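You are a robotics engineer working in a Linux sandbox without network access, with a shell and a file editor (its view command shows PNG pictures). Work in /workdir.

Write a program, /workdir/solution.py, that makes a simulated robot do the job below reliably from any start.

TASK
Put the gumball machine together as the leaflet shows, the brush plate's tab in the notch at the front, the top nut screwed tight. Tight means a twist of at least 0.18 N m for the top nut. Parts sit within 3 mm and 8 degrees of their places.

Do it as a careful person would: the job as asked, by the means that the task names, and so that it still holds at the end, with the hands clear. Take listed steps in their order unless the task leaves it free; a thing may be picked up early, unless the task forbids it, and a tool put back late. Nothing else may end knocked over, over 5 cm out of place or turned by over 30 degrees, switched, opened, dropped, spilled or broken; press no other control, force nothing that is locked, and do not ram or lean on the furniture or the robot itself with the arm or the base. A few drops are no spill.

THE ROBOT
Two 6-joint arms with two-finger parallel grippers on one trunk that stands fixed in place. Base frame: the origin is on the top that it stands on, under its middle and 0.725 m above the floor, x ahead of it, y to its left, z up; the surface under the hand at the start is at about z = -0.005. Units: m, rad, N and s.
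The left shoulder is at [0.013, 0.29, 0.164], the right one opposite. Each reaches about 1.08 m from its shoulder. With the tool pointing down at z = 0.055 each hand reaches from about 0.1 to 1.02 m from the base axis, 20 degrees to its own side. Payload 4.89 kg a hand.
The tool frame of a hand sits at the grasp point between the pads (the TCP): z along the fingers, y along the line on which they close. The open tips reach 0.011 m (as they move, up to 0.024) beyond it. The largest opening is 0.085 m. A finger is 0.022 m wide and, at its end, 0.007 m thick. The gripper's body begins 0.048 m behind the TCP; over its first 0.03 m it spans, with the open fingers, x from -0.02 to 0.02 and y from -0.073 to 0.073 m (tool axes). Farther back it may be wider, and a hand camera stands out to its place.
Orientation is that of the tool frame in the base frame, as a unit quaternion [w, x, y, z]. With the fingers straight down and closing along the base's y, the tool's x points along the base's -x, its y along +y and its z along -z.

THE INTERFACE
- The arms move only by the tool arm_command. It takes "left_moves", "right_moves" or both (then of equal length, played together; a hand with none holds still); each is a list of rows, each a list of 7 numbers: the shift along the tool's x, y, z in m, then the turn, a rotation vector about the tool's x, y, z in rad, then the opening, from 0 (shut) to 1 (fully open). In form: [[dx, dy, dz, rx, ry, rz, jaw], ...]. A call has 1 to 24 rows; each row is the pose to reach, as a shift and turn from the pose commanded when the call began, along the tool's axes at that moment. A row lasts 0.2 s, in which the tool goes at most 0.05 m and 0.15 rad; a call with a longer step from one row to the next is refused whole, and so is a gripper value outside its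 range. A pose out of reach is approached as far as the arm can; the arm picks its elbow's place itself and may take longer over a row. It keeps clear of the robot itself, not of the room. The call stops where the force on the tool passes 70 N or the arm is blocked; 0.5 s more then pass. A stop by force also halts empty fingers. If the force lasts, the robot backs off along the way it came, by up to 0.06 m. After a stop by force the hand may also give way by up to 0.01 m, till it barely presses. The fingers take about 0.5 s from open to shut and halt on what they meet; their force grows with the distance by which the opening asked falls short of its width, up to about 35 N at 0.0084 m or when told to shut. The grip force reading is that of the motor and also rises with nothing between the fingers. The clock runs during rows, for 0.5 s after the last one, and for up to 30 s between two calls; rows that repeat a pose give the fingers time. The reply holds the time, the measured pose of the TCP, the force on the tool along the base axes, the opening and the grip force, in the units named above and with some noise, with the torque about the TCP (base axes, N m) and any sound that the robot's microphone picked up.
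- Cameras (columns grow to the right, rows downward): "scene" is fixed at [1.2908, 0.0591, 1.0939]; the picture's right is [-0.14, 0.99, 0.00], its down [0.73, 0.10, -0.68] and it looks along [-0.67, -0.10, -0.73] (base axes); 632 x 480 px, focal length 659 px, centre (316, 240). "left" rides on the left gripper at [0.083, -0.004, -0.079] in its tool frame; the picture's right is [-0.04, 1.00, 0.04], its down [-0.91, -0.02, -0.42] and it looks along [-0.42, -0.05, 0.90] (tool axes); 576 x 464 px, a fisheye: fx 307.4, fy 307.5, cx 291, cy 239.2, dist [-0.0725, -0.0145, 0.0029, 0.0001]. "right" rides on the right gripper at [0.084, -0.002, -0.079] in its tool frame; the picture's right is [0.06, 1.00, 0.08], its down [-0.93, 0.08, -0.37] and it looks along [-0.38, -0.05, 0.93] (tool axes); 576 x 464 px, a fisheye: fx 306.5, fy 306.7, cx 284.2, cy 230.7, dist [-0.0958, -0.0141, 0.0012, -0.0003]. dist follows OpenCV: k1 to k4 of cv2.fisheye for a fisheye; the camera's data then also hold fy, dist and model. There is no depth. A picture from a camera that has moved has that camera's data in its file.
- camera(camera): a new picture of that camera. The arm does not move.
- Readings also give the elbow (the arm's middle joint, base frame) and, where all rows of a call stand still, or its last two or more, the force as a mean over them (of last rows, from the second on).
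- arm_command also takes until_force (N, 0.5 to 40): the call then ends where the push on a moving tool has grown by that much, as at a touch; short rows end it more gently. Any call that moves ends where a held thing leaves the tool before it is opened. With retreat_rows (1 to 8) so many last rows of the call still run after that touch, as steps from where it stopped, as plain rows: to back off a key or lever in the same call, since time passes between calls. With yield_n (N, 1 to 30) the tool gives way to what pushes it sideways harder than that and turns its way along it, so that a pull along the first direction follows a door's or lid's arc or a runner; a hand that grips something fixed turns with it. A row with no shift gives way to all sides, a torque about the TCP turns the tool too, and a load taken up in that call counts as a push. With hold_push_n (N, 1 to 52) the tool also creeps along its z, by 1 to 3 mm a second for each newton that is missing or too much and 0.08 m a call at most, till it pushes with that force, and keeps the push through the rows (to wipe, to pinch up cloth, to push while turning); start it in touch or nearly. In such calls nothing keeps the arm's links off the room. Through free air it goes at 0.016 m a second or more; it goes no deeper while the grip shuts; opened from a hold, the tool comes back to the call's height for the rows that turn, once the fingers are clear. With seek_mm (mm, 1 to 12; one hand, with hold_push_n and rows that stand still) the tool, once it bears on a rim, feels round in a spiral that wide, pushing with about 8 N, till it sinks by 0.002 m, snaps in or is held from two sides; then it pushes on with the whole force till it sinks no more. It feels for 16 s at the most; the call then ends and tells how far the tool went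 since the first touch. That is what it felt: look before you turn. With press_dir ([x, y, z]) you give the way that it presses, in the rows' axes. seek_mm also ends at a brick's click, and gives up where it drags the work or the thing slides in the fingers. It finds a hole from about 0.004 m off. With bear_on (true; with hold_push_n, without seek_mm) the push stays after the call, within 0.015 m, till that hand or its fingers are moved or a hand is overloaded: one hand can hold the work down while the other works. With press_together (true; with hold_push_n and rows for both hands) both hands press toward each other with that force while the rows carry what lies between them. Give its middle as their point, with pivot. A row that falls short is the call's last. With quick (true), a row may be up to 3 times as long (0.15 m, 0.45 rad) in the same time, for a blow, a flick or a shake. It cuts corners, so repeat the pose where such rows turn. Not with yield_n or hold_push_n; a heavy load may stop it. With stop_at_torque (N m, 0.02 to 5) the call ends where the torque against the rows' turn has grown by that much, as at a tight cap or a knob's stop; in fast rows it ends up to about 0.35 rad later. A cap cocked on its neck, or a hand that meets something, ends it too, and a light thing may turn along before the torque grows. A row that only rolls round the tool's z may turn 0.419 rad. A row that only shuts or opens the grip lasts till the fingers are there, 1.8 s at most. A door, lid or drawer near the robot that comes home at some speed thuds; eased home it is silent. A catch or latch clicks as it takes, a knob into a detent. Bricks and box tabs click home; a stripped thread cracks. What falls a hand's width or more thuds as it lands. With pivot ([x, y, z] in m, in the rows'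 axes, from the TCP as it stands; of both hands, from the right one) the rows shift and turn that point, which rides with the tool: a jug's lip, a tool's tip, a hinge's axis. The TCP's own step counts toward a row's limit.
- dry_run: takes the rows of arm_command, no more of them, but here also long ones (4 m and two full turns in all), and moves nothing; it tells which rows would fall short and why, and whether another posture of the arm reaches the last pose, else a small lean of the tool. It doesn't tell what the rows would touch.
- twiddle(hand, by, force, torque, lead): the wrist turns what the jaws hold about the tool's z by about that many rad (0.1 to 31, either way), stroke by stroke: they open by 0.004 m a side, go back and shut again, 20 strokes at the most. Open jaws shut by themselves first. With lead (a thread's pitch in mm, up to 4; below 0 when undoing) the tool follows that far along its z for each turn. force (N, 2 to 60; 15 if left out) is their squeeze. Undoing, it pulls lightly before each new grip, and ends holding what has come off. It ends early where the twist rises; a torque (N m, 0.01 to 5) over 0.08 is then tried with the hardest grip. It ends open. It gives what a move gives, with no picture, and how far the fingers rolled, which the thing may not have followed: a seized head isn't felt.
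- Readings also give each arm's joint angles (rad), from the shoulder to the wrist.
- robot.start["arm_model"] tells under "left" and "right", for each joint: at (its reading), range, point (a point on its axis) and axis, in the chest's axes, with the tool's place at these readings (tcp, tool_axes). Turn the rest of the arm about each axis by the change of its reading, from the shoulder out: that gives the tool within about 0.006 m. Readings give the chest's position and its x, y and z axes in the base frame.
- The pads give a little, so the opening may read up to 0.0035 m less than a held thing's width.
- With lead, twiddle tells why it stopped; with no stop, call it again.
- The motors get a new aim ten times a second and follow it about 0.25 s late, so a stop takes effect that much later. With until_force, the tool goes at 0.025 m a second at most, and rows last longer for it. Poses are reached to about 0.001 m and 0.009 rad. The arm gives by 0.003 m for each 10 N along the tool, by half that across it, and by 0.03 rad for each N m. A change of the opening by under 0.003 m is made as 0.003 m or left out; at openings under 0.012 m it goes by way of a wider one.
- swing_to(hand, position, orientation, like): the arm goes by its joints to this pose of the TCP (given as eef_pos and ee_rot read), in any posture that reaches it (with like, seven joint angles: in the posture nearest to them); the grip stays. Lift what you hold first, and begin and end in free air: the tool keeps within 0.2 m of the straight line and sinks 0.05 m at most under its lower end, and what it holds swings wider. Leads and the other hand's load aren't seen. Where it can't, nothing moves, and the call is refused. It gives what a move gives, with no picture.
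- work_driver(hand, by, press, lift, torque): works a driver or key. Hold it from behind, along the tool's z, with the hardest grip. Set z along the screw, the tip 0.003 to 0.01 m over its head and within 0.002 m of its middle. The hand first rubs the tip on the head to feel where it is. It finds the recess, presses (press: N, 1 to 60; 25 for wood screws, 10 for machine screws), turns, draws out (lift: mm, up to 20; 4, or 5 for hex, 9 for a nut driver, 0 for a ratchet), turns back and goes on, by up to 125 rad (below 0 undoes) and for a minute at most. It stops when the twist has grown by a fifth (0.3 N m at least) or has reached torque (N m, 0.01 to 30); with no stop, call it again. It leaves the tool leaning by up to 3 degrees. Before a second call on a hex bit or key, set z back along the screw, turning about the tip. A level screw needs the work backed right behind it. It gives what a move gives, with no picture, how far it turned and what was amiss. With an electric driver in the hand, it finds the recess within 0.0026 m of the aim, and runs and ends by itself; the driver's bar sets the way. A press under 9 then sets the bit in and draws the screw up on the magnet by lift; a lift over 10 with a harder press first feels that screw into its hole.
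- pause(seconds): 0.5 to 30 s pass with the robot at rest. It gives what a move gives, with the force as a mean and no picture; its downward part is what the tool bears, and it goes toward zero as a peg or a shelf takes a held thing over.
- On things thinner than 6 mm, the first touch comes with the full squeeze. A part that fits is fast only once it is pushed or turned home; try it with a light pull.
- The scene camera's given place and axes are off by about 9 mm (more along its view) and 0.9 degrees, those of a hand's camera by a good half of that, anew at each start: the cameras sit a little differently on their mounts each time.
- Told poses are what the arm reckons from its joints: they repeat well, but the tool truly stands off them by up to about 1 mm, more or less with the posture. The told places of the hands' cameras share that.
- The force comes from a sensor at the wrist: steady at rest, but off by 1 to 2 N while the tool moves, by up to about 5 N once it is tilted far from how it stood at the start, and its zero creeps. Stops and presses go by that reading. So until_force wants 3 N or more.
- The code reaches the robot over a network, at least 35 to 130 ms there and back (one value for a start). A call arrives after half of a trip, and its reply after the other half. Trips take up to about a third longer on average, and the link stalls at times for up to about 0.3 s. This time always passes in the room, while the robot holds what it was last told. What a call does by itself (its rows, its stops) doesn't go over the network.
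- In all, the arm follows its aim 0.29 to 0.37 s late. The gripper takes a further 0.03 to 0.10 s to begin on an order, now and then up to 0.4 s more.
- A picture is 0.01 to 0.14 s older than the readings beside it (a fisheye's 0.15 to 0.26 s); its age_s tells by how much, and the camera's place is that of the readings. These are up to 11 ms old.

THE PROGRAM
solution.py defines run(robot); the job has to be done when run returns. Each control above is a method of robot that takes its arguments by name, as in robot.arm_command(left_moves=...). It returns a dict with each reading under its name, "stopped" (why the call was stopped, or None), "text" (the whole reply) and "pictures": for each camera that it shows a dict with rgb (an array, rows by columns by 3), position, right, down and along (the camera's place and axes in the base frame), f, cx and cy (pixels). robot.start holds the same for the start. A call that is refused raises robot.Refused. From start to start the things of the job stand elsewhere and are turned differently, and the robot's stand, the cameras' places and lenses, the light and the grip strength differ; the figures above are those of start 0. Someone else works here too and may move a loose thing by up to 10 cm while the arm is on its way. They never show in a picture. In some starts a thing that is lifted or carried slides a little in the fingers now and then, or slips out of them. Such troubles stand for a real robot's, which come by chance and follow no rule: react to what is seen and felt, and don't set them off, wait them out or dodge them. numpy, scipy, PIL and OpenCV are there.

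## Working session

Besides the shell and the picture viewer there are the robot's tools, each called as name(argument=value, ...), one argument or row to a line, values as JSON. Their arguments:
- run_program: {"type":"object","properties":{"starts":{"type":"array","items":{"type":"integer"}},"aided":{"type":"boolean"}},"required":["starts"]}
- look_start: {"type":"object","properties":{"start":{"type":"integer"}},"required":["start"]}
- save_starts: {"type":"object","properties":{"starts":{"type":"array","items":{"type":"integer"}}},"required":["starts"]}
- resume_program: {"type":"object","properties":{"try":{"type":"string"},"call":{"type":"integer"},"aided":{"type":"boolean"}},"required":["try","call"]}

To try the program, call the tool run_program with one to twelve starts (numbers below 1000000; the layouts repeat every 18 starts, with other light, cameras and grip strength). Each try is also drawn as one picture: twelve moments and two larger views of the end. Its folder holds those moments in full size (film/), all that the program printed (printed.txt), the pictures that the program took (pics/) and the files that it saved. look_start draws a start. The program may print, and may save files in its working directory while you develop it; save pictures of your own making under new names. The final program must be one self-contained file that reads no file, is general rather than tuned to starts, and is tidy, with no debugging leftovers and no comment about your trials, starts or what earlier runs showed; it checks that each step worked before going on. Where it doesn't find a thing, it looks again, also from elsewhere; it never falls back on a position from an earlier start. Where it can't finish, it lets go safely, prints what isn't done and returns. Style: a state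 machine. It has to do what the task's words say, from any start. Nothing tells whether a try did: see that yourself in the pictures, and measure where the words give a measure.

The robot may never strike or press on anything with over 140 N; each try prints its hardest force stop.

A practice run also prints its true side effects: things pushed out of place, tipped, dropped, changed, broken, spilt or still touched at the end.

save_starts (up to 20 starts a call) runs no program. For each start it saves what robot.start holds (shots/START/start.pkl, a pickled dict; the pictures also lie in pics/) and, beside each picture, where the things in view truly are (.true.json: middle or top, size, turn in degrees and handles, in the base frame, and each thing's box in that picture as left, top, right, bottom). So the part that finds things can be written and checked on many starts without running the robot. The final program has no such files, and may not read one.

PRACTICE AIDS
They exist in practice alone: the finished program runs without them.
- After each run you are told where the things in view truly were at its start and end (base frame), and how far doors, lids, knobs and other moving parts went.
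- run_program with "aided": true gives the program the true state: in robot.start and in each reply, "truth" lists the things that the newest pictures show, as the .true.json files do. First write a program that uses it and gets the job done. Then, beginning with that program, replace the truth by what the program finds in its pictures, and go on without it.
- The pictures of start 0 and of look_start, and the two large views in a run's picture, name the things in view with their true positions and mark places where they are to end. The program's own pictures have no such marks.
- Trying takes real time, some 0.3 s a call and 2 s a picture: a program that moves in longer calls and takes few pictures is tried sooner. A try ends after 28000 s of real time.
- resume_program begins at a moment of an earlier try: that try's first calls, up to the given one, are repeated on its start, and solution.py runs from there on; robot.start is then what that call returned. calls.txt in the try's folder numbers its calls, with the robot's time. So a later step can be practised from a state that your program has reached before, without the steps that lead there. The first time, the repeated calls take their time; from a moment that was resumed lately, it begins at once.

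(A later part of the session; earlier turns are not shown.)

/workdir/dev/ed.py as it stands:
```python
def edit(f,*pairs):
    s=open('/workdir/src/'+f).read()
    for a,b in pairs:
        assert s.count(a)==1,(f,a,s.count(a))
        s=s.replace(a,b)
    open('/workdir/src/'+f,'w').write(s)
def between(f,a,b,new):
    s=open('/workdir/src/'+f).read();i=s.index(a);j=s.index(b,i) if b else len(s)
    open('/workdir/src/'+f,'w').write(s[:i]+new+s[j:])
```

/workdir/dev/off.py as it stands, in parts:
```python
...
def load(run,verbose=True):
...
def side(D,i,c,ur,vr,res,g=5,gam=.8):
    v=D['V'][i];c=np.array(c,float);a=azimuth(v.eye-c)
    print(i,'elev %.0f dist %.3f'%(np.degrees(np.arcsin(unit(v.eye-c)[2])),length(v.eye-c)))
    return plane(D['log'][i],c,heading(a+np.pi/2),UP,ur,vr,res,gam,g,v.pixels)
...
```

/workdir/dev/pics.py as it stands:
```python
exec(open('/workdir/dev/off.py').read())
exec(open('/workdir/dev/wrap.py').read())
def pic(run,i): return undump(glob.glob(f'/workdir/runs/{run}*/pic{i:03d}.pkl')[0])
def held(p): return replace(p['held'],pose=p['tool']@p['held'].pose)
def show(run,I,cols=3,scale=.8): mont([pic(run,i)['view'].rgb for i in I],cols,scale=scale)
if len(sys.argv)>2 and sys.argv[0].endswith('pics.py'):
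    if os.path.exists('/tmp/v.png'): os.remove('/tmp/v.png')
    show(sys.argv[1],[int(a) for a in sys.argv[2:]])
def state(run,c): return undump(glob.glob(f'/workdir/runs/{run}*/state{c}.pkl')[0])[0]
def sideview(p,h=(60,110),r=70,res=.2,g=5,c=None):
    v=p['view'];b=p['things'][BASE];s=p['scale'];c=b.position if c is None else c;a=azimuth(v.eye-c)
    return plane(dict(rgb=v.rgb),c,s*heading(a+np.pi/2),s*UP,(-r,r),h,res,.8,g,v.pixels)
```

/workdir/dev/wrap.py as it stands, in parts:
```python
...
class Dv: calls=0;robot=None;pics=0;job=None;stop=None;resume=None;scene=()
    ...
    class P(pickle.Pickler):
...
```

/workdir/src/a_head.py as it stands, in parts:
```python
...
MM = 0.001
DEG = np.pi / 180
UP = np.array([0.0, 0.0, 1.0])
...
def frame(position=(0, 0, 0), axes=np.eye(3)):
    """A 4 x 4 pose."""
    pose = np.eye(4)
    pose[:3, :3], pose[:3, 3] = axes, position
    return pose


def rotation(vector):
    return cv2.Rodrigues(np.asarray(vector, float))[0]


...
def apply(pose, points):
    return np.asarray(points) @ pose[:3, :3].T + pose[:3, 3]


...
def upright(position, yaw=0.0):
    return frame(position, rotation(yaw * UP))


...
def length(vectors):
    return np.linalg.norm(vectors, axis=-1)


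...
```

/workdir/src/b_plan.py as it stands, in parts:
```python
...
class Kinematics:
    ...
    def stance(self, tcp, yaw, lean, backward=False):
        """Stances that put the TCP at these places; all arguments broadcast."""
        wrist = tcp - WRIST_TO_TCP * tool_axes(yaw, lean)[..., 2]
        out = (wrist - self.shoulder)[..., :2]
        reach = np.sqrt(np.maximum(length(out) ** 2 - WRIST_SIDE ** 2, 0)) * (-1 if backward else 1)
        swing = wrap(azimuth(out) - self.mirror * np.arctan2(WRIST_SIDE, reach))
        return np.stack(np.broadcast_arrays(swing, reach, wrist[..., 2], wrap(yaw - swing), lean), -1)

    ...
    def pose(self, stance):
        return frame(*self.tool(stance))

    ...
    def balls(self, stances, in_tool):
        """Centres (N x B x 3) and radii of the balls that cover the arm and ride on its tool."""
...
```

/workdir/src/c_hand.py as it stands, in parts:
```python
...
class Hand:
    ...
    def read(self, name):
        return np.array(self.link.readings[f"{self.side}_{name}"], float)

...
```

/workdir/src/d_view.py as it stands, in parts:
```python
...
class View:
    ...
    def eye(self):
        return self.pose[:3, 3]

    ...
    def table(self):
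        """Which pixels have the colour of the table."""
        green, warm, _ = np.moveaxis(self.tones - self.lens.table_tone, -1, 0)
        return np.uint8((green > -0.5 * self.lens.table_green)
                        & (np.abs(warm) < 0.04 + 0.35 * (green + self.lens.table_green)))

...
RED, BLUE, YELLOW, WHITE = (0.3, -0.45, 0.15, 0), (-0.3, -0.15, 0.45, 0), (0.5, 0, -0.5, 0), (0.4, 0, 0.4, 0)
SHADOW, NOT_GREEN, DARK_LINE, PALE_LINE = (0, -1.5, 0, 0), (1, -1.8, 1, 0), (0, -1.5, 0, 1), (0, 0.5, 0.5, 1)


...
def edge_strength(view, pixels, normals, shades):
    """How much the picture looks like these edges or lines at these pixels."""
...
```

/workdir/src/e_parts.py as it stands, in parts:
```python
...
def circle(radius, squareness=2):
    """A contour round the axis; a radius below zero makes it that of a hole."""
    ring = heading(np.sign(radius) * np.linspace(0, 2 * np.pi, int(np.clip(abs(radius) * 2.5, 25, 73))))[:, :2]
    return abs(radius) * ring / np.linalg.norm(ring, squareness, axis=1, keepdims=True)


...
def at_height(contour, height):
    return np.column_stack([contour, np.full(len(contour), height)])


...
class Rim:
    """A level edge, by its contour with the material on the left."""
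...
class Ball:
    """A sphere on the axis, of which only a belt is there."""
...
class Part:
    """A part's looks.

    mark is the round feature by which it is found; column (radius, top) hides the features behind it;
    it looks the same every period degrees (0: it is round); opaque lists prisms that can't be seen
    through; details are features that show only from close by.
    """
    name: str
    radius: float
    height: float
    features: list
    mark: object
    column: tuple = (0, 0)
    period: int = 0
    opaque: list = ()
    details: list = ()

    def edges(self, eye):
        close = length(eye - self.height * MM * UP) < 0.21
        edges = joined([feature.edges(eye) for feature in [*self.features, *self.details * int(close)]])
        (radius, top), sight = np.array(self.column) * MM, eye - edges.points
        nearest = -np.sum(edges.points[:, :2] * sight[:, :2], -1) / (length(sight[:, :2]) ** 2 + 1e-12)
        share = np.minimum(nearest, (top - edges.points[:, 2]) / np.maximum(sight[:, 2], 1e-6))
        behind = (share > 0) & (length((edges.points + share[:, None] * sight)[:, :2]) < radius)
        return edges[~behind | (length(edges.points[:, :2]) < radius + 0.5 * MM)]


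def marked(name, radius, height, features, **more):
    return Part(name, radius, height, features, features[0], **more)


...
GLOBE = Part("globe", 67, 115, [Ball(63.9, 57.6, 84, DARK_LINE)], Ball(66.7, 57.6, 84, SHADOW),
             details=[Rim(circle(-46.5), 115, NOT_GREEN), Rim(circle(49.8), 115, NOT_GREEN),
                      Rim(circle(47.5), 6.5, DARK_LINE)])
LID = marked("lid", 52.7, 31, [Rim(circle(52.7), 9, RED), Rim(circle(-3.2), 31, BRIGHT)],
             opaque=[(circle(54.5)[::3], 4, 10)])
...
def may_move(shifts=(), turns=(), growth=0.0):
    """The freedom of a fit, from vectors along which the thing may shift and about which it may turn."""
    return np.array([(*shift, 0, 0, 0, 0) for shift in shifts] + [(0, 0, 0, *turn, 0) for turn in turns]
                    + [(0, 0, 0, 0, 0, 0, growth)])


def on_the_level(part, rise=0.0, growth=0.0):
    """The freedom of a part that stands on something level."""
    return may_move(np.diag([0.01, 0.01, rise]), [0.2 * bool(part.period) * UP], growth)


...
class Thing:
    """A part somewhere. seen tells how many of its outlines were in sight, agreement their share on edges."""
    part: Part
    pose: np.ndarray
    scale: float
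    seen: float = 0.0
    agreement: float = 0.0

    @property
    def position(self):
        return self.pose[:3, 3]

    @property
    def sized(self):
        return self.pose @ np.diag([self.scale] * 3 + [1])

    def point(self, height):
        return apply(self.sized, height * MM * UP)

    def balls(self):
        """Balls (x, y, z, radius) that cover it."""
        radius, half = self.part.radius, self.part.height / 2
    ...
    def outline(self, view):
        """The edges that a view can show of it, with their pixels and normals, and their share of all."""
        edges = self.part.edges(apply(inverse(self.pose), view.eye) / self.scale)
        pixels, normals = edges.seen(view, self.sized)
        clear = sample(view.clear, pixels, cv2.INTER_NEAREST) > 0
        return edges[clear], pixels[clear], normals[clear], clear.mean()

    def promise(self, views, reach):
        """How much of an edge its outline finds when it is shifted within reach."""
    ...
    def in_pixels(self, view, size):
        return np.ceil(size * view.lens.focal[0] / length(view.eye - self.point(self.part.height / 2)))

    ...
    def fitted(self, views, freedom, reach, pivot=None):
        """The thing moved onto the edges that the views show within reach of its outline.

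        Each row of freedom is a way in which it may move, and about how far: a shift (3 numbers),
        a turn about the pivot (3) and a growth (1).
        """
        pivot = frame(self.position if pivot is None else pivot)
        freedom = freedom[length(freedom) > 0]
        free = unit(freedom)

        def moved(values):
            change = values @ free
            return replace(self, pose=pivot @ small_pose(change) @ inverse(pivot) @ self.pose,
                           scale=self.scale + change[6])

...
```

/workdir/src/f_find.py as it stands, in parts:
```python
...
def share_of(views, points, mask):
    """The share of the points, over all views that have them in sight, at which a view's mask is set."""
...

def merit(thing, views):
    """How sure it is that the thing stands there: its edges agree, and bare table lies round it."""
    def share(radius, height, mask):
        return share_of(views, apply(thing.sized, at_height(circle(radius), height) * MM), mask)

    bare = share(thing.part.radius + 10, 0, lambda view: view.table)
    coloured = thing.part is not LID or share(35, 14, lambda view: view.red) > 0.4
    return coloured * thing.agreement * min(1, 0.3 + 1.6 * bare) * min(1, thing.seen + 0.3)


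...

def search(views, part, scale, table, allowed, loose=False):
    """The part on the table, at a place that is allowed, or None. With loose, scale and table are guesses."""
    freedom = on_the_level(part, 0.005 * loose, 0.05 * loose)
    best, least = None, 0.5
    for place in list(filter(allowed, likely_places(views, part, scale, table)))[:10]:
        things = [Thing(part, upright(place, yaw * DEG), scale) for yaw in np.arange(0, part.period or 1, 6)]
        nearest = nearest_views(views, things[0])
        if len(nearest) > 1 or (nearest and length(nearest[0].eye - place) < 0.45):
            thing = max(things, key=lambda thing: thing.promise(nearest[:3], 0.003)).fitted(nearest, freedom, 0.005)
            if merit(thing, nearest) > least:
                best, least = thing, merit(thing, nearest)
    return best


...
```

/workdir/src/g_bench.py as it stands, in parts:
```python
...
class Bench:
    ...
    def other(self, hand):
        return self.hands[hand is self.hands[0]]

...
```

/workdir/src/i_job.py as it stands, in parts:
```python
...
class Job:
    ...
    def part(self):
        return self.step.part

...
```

View /tmp/v.png

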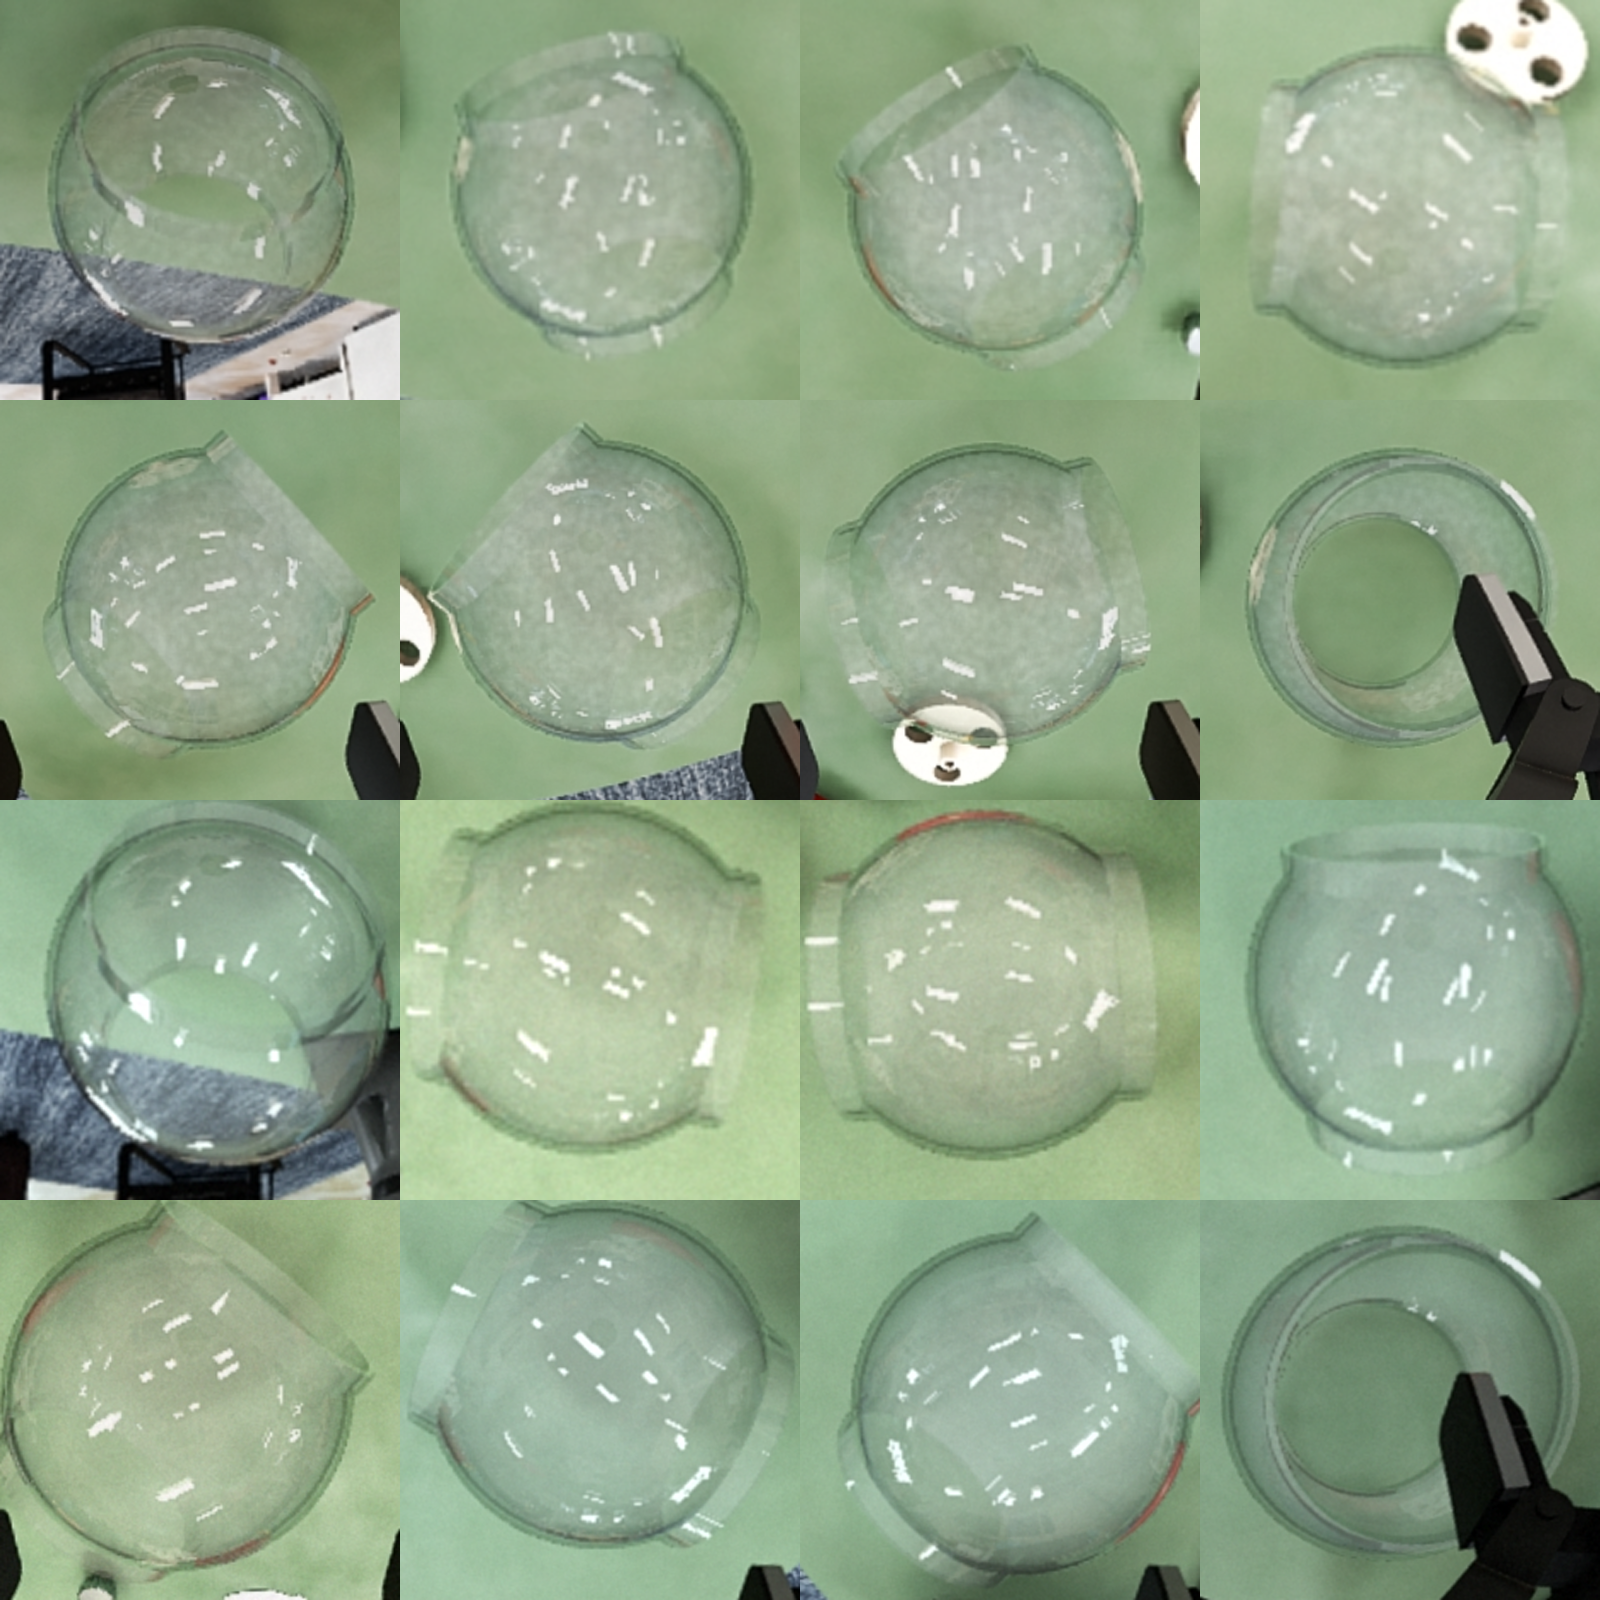

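```bash
cd /workdir && cat > /tmp/a.py <<'E'
exec(open('/workdir/dev/pics.py').read())
j=state('034_start22',35);B=j.bench;h=j.hand
txt=open('runs/034_start22/replies.txt').read().split('--- 44')[1]
for l in txt.split('\n'):
    k,_,v=l.partition(': ')
    if k in B.link.readings and k!='text':
        try: B.link.readings[k]=eval(v)
        except: pass
a,b=h.balls(),B.other(h).balls();d=length(a[:,None,:3]-b[:,:3])-a[:,None,3]-b[:,3];print(d.min(),np.unravel_index(d.argmin(),d.shape),h.stance(),B.other(h).stance())
@dataclass
class Lip(Rim):
    end:int=1
    def edges(s,eye):
        e=Rim.edges(s,eye);g=eye-e.points;return e[s.end*np.sum(g*e.outward,-1)*g[:,2]<0]
def model(r0=49.8,r1=49.8,z0=0,z1=115,ends=(0,1),ball=1):
    F=[Ball(63.9,57.6,84,DARK_LINE)]*ball
    if 0 in ends: F+=[Lip(circle(r0),z0,NOT_GREEN,-1),Lip(circle(3.3-r0),z0,NOT_GREEN,-1)]
    if 1 in ends: F+=[Lip(circle(r1),z1,NOT_GREEN,1),Lip(circle(3.3-r1),z1,NOT_GREEN,1)]
    return Part('globe',67,115,F,None)
for run in('034_start7','034_start1'):
    T=pickle.load(open(f'runs/{run}/lying.pkl','rb'));P=[pic(run,i) for i in range(21,27)];V=[p['view'] for p in P]
    t=Thing(model(),T,P[0]['scale'])
    for r in(.012,.002,0): t=t.fitted(V,may_move(.01*np.eye(3),.1*np.eye(3)),r,t.point(57.6))
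    print(run,t.point(57.6),t.pose[:3,2],t.agreement,(t.point(57.6)[2]-P[0]['table'])/t.scale)
    for e in(0,1):
        S=np.array([[replace(t,part=model(r,r,-z,115+z,(e,),0)).promise(V,0) if 0 else np.mean([np.clip(edge_strength(v,*replace(t,part=model(r,r,-z,115+z,(e,),0)).outline(v)[1:3],np.array(NOT_GREEN)),-5,10).mean() for v in V]) for r in np.arange(47,53)] for z in np.arange(-2,2.1)]);print(e);print(S.round(1))
E
python /tmp/a.py
```

```text
-0.01677817746379428 (np.int64(41), np.int64(53)) [ 0.7236  0.5618  0.4248 -1.1171 -0.3453] [-0.4203  0.3508  0.6609 -2.2056 -0.0058]
034_start7 [0.5712 0.2249 0.0613] [-0.9574  0.2886  0.01  ] 0.5370058620615804 0.06787843561537661
0
[[3.3 3.4 3.5 3.2 3.  2.6]
 [3.6 3.7 3.7 3.6 3.3 2.9]
 [3.2 3.2 3.2 3.1 2.9 2.6]
 [2.5 2.4 2.4 2.2 2.1 1.9]
 [1.8 1.6 1.4 1.3 1.2 1.2]]
1
[[2.7 2.8 2.8 2.9 2.9 2.7]
 [4.  4.1 4.2 4.3 4.2 3.9]
 [4.3 4.5 4.7 4.7 4.5 4.1]
 [3.4 3.6 3.7 3.7 3.5 3.3]
 [2.1 2.1 1.9 1.8 1.8 1.8]]
034_start1 [0.1652 0.1337 0.0667] [-0.4152 -0.9097  0.0098] 0.4097079805568225 0.06657772657847404
0
[[1.8 1.9 1.9 1.9 1.8 1.5]
 [2.4 2.5 2.6 2.4 2.2 1.9]
 [2.6 2.6 2.6 2.3 2.  1.8]
 [2.3 2.1 1.9 1.6 1.4 1.3]
 [1.7 1.5 1.1 0.8 0.7 0.8]]
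1
[[2.1 2.  1.9 1.8 1.8 1.6]
 [2.8 2.8 2.7 2.7 2.6 2.4]
 [2.9 3.  3.  2.9 2.8 2.4]
 [2.4 2.4 2.4 2.3 2.1 1.7]
 [1.6 1.6 1.5 1.4 1.2 1. ]]
```

```bash
cd /workdir && python - <<'E'
exec(open('dev/ed.py').read())
edit('d_view.py',('''SHADOW, NOT_GREEN, DARK_LINE, PALE_LINE = (0, -1.5, 0, 0), (1, -1.8, 1, 0), (0, -1.5, 0, 1), (0, 0.5, 0.5, 1)
''','''SHADOW, NOT_GREEN, GLASS = (0, -1.5, 0, 0), (1, -1.8, 1, 0), (1.6, -2.4, 1.8, 0)
DARK_LINE, PALE_LINE = (0, -1.5, 0, 1), (0, 0.5, 0.5, 1)
'''))
edit('e_parts.py',('''@dataclass
class Shaft:''','''@dataclass
class Lip(Rim):
    """The rim at the upper (end 1) or lower (end -1) end of a glass tube, where it borders on less glass."""
    end: int

    def edges(self, eye):
        edges = super().edges(eye)
        sight = eye - edges.points
        return edges[self.end * sight[:, 2] * np.sum(sight * edges.outward, -1) < 0]


@dataclass
class Shaft:'''),('''    through; details are features that show only from close by.
''','''    through; details are features that show only from close by. With a lying height, that of its middle,
    these are the looks of a part that has fallen on its side.
'''),('''    details: list = ()
''','''    details: list = ()
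    lying: float = 0.0
'''),('''LID = marked(''','''LYING_GLOBE = Part("globe", 67, 115, GLOBE.features + [
    Lip(circle(radius), 57.6 + 57.1 * end, GLASS, end) for radius in (49.5, -46.3) for end in (1, -1)],
    Ball(66.7, 66.7, 84, SHADOW), period=180, lying=66.7)
LID = marked('''),('''    return may_move(np.diag([0.01, 0.01, rise]), [0.2 * bool(part.period) * UP], growth)
''','''    return may_move(np.diag([0.01, 0.01, rise]), 0.2 * np.diag(np.bool_([part.lying, part.lying, part.period])), growth)
'''),('''    def point(self, height):
''','''    @property
    def middle(self):
        return self.point(self.part.height / 2)

    def point(self, height):
'''),('self.point(self.part.height / 2)))','self.middle))'),
('frame(self.position if pivot is None else pivot)','frame(self.middle if pivot is None else pivot)'))
edit('f_find.py',('''def merit(thing, views):
    """How sure it is that the thing stands there: its edges agree, and bare table lies round it."""
    def share(radius, height, mask):
        return share_of(views, apply(thing.sized, at_height(circle(radius), height) * MM), mask)
''','''def resting(part, place, yaw, scale):
    """The part as it stands or lies at a place on the table."""
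    tipped = frame(scale * MM * np.array([-part.height / 2, 0, part.lying]), rotation((0, np.pi / 2, 0)))
    return Thing(part, upright(place, yaw) @ (tipped if part.lying else frame()), scale)


def merit(thing, views):
    """How sure it is that the thing is there: its edges agree, and bare table lies round it."""
    place = thing.middle - (thing.part.lying or thing.part.height / 2) * thing.scale * MM * UP

    def share(radius, height, mask):
        return share_of(views, place + at_height(circle(radius), height) * thing.scale * MM, mask)
'''),('''[Thing(part, upright(place, yaw * DEG), scale) for yaw''','''[resting(part, place, yaw * DEG, scale) for yaw'''))
E
cat > /tmp/a.py <<'E'
exec(open('/workdir/dev/pics.py').read())
def tr(V,p,c,tag):
    o=[]
    for part in(GLOBE,LYING_GLOBE):
        t0=time.time();t=search(V,part,p['scale'],p['table'],lambda x:True)
        o.append('none' if t is None else 'merit %.2f agree %.2f err %s axis %s'%(merit(t,V),t.agreement,((t.middle-c)*1e3).round(0),t.pose[:3,2].round(2)))
        o[-1]=o[-1].ljust(72)+' %.0fs'%(time.time()-t0)
    print(tag,*o,flush=True)
for run,c in(('034_start7',[.571,.225,.061]),('034_start1',[.166,.134,.067])):
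    P=[pic(run,i) for i in range(21,27)];V=[p['view'] for p in P]
    for I in([0],[1],[2],[3],[5],[0,1],[1,2,3],[3,4,5]): tr([V[i] for i in I],P[0],c,str(I).ljust(10))
    p=pic(run,13);c=p['things'][GLOBE].middle;j=state(run,31)
    tr([p['view']],p,c,'up 13     ');tr([pic(run,i)['view'] for i in(10,11,12)],p,c,'up base   ');tr(j.bench.overview,p,c,'up all    ')
E
python /tmp/a.py
```

```text
[0]        merit 0.52 agree 0.52 err [  8.  -4. -10.] axis [0. 0. 1.]               0s merit 0.54 agree 0.54 err [ 0. -1. -1.] axis [-0.97  0.23  0.  ]         0s
[1]        none                                                                     0s merit 0.70 agree 0.70 err [-0.  1. -1.] axis [-0.96  0.29 -0.01]         0s
[2]        none                                                                     0s merit 0.61 agree 0.61 err [ 0.  0. -1.] axis [-0.95  0.3  -0.  ]         0s
[3]        none                                                                     0s merit 0.66 agree 0.66 err [ 1.  1. -1.] axis [-0.96  0.29  0.01]         0s
[5]        none                                                                     0s merit 0.54 agree 0.54 err [-1. -0. -1.] axis [-0.95  0.3   0.  ]         0s
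[0, 1]     none                                                                     0s merit 0.51 agree 0.51 err [ 0.  1. -1.] axis [-0.96  0.29  0.01]         1s
[1, 2, 3]  none                                                                     0s merit 0.62 agree 0.62 err [ 0.  1. -1.] axis [-0.96  0.29 -0.  ]         1s
[3, 4, 5]  none                                                                     0s merit 0.55 agree 0.55 err [-0. -0. -1.] axis [-0.96  0.29  0.  ]         1s
up 13      merit 0.77 agree 0.77 err [ 1. -1.  0.] axis [0. 0. 1.]                  0s none                                                                     0s
up base    none                                                                     0s none                                                                     2s
up all     merit 0.92 agree 0.92 err [0. 0. 0.] axis [0. 0. 1.]                     1s none                                                                     2s
[0]        none                                                                     0s merit 0.50 agree 0.50 err [ 0. -1. -0.] axis [0.4  0.92 0.  ]            0s
[1]        none                                                                     0s merit 0.61 agree 0.61 err [ 0. -0. -0.] axis [ 0.39  0.92 -0.  ]         0s
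[2]        none                                                                     0s merit 0.56 agree 0.56 err [-1. -0. -0.] axis [ 0.39  0.92 -0.01]         1s
[3]        none                                                                     0s none                                                                     1s
[5]        none                                                                     0s merit 0.55 agree 0.55 err [-1. -1. -0.] axis [ 0.39  0.92 -0.02]         1s
[0, 1]     none                                                                     0s merit 0.57 agree 0.57 err [ 0. -1. -0.] axis [ 0.39  0.92 -0.  ]         1s
[1, 2, 3]  none                                                                     0s merit 0.53 agree 0.53 err [-1. -0. -0.] axis [ 0.39  0.92 -0.  ]         2s
[3, 4, 5]  none                                                                     0s none                                                                     1s
up 13      merit 0.83 agree 0.83 err [-1.  1.  0.] axis [0. 0. 1.]                  0s none                                                                     0s
up base    merit 0.92 agree 0.92 err [-0. -0.  0.] axis [0. 0. 1.]                  0s none                                                                     2s
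up all     merit 0.94 agree 0.94 err [0. 0. 0.] axis [0. 0. 1.]                     1s none                                                                     3s
```

```bash
cd /workdir && cat > /tmp/a.py <<'E'
exec(open('/workdir/dev/pics.py').read())
src=open('src/f_find.py').read();exec(src[src.index('def search'):src.index('@dataclass\nclass Leaflet')].replace('None, 0.5','None, 0.0'))
def mk(radii,sh): return replace(LYING_GLOBE,features=GLOBE.features+[Lip(circle(r),57.6+57.1*e,sh,e) for r in radii for e in(1,-1)])
parts=[GLOBE,LYING_GLOBE,mk([49.5],GLASS),mk([49.5],(1,-.8,1.5,0)),mk([49.5,-46.3],(1,-.8,1.5,0)),mk([49.5],(.6,0,1,0))]
def tr(V,p,c,tag):
    o=[]
    for part in parts:
        t=search(V,part,p['scale'],p['table'],lambda x:True)
        o.append('none     ' if t is None else '%.2f %4.0f'%(merit(t,V),length(t.middle-c)*1e3))
    print(tag,*o,sep=' | ',flush=True)
for run,c in(('034_start7',[.571,.225,.061]),('034_start1',[.166,.134,.067])):
    P=[pic(run,i) for i in range(21,27)];V=[p['view'] for p in P]
    for I in([0],[1],[2],[3],[5],[0,1],[3,4,5]): tr([V[i] for i in I],P[0],c,str(I).ljust(10))
    for i in (19,20): tr([pic(run,i)['view']],P[0],c,'near %d   '%i)
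    p=pic(run,13);c=p['things'][GLOBE].middle;j=state(run,31)
    tr([p['view']],p,c,'up 13     ');tr(j.bench.overview,p,c,'up all    ')
E
python /tmp/a.py
```

```text
[0]        | 0.52   14 | 0.54    1 | 0.66    1 | 0.63    1 | 0.50    1 | 0.61    1
[1]        | 0.43   14 | 0.70    2 | 0.77    2 | 0.74    2 | 0.64    2 | 0.73    2
[2]        | 0.35   11 | 0.61    1 | 0.72    1 | 0.71    1 | 0.58    1 | 0.68    1
[3]        | 0.16   15 | 0.66    1 | 0.72    2 | 0.51    1 | 0.65    1 | 0.52    1
[5]        | 0.19  153 | 0.54    1 | 0.63    2 | 0.54    2 | 0.49    1 | 0.54    2
[0, 1]     | 0.36   12 | 0.51    1 | 0.61    1 | 0.57    1 | 0.47    1 | 0.54    1
[3, 4, 5]  | 0.22  279 | 0.55    1 | 0.54    1 | 0.57    1 | 0.50    1 | 0.51    1
near 19    | 0.76  162 | 0.42    3 | 0.45    7 | 0.47    6 | 0.44    3 | 0.40    6
near 20    | 0.54   18 | 0.60    1 | 0.68    1 | 0.62    1 | 0.54    1 | 0.58    1
up 13      | 0.77    1 | 0.34   10 | 0.47   10 | 0.49   10 | 0.32   10 | 0.41   10
up all     | 0.92    0 | 0.25   11 | 0.35   11 | 0.33   11 | 0.25   11 | 0.32   11
[0]        | 0.33   10 | 0.50    1 | 0.63    1 | 0.63    0 | 0.50    1 | 0.58    0
[1]        | 0.35   14 | 0.61    1 | 0.70    0 | 0.66    0 | 0.57    0 | 0.65    0
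[2]        | 0.40   12 | 0.56    1 | 0.69    2 | 0.69    2 | 0.54    1 | 0.67    2
[3]        | 0.23  236 | 0.45    1 | 0.60    2 | 0.49    2 | 0.33    2 | 0.47    2
[5]        | 0.26  227 | 0.55    2 | 0.67    2 | 0.57    1 | 0.43    2 | 0.53    1
[0, 1]     | 0.26   10 | 0.57    1 | 0.67    0 | 0.63    0 | 0.54    0 | 0.61    0
[3, 4, 5]  | 0.20  201 | 0.45    1 | 0.59    1 | 0.49    1 | 0.42    1 | 0.49    1
near 19    | 0.39   27 | 0.48    2 | 0.51    2 | 0.50    2 | 0.45    2 | 0.51    2
near 20    | 0.57   11 | 0.33    3 | 0.54    1 | 0.53    2 | 0.41    2 | 0.51    2
up 13      | 0.83    2 | 0.27   10 | 0.47   11 | 0.44   11 | 0.37   11 | 0.48   11
up all     | 0.94    0 | 0.31   11 | 0.44   11 | 0.42   11 | 0.31   11 | 0.42   11
```

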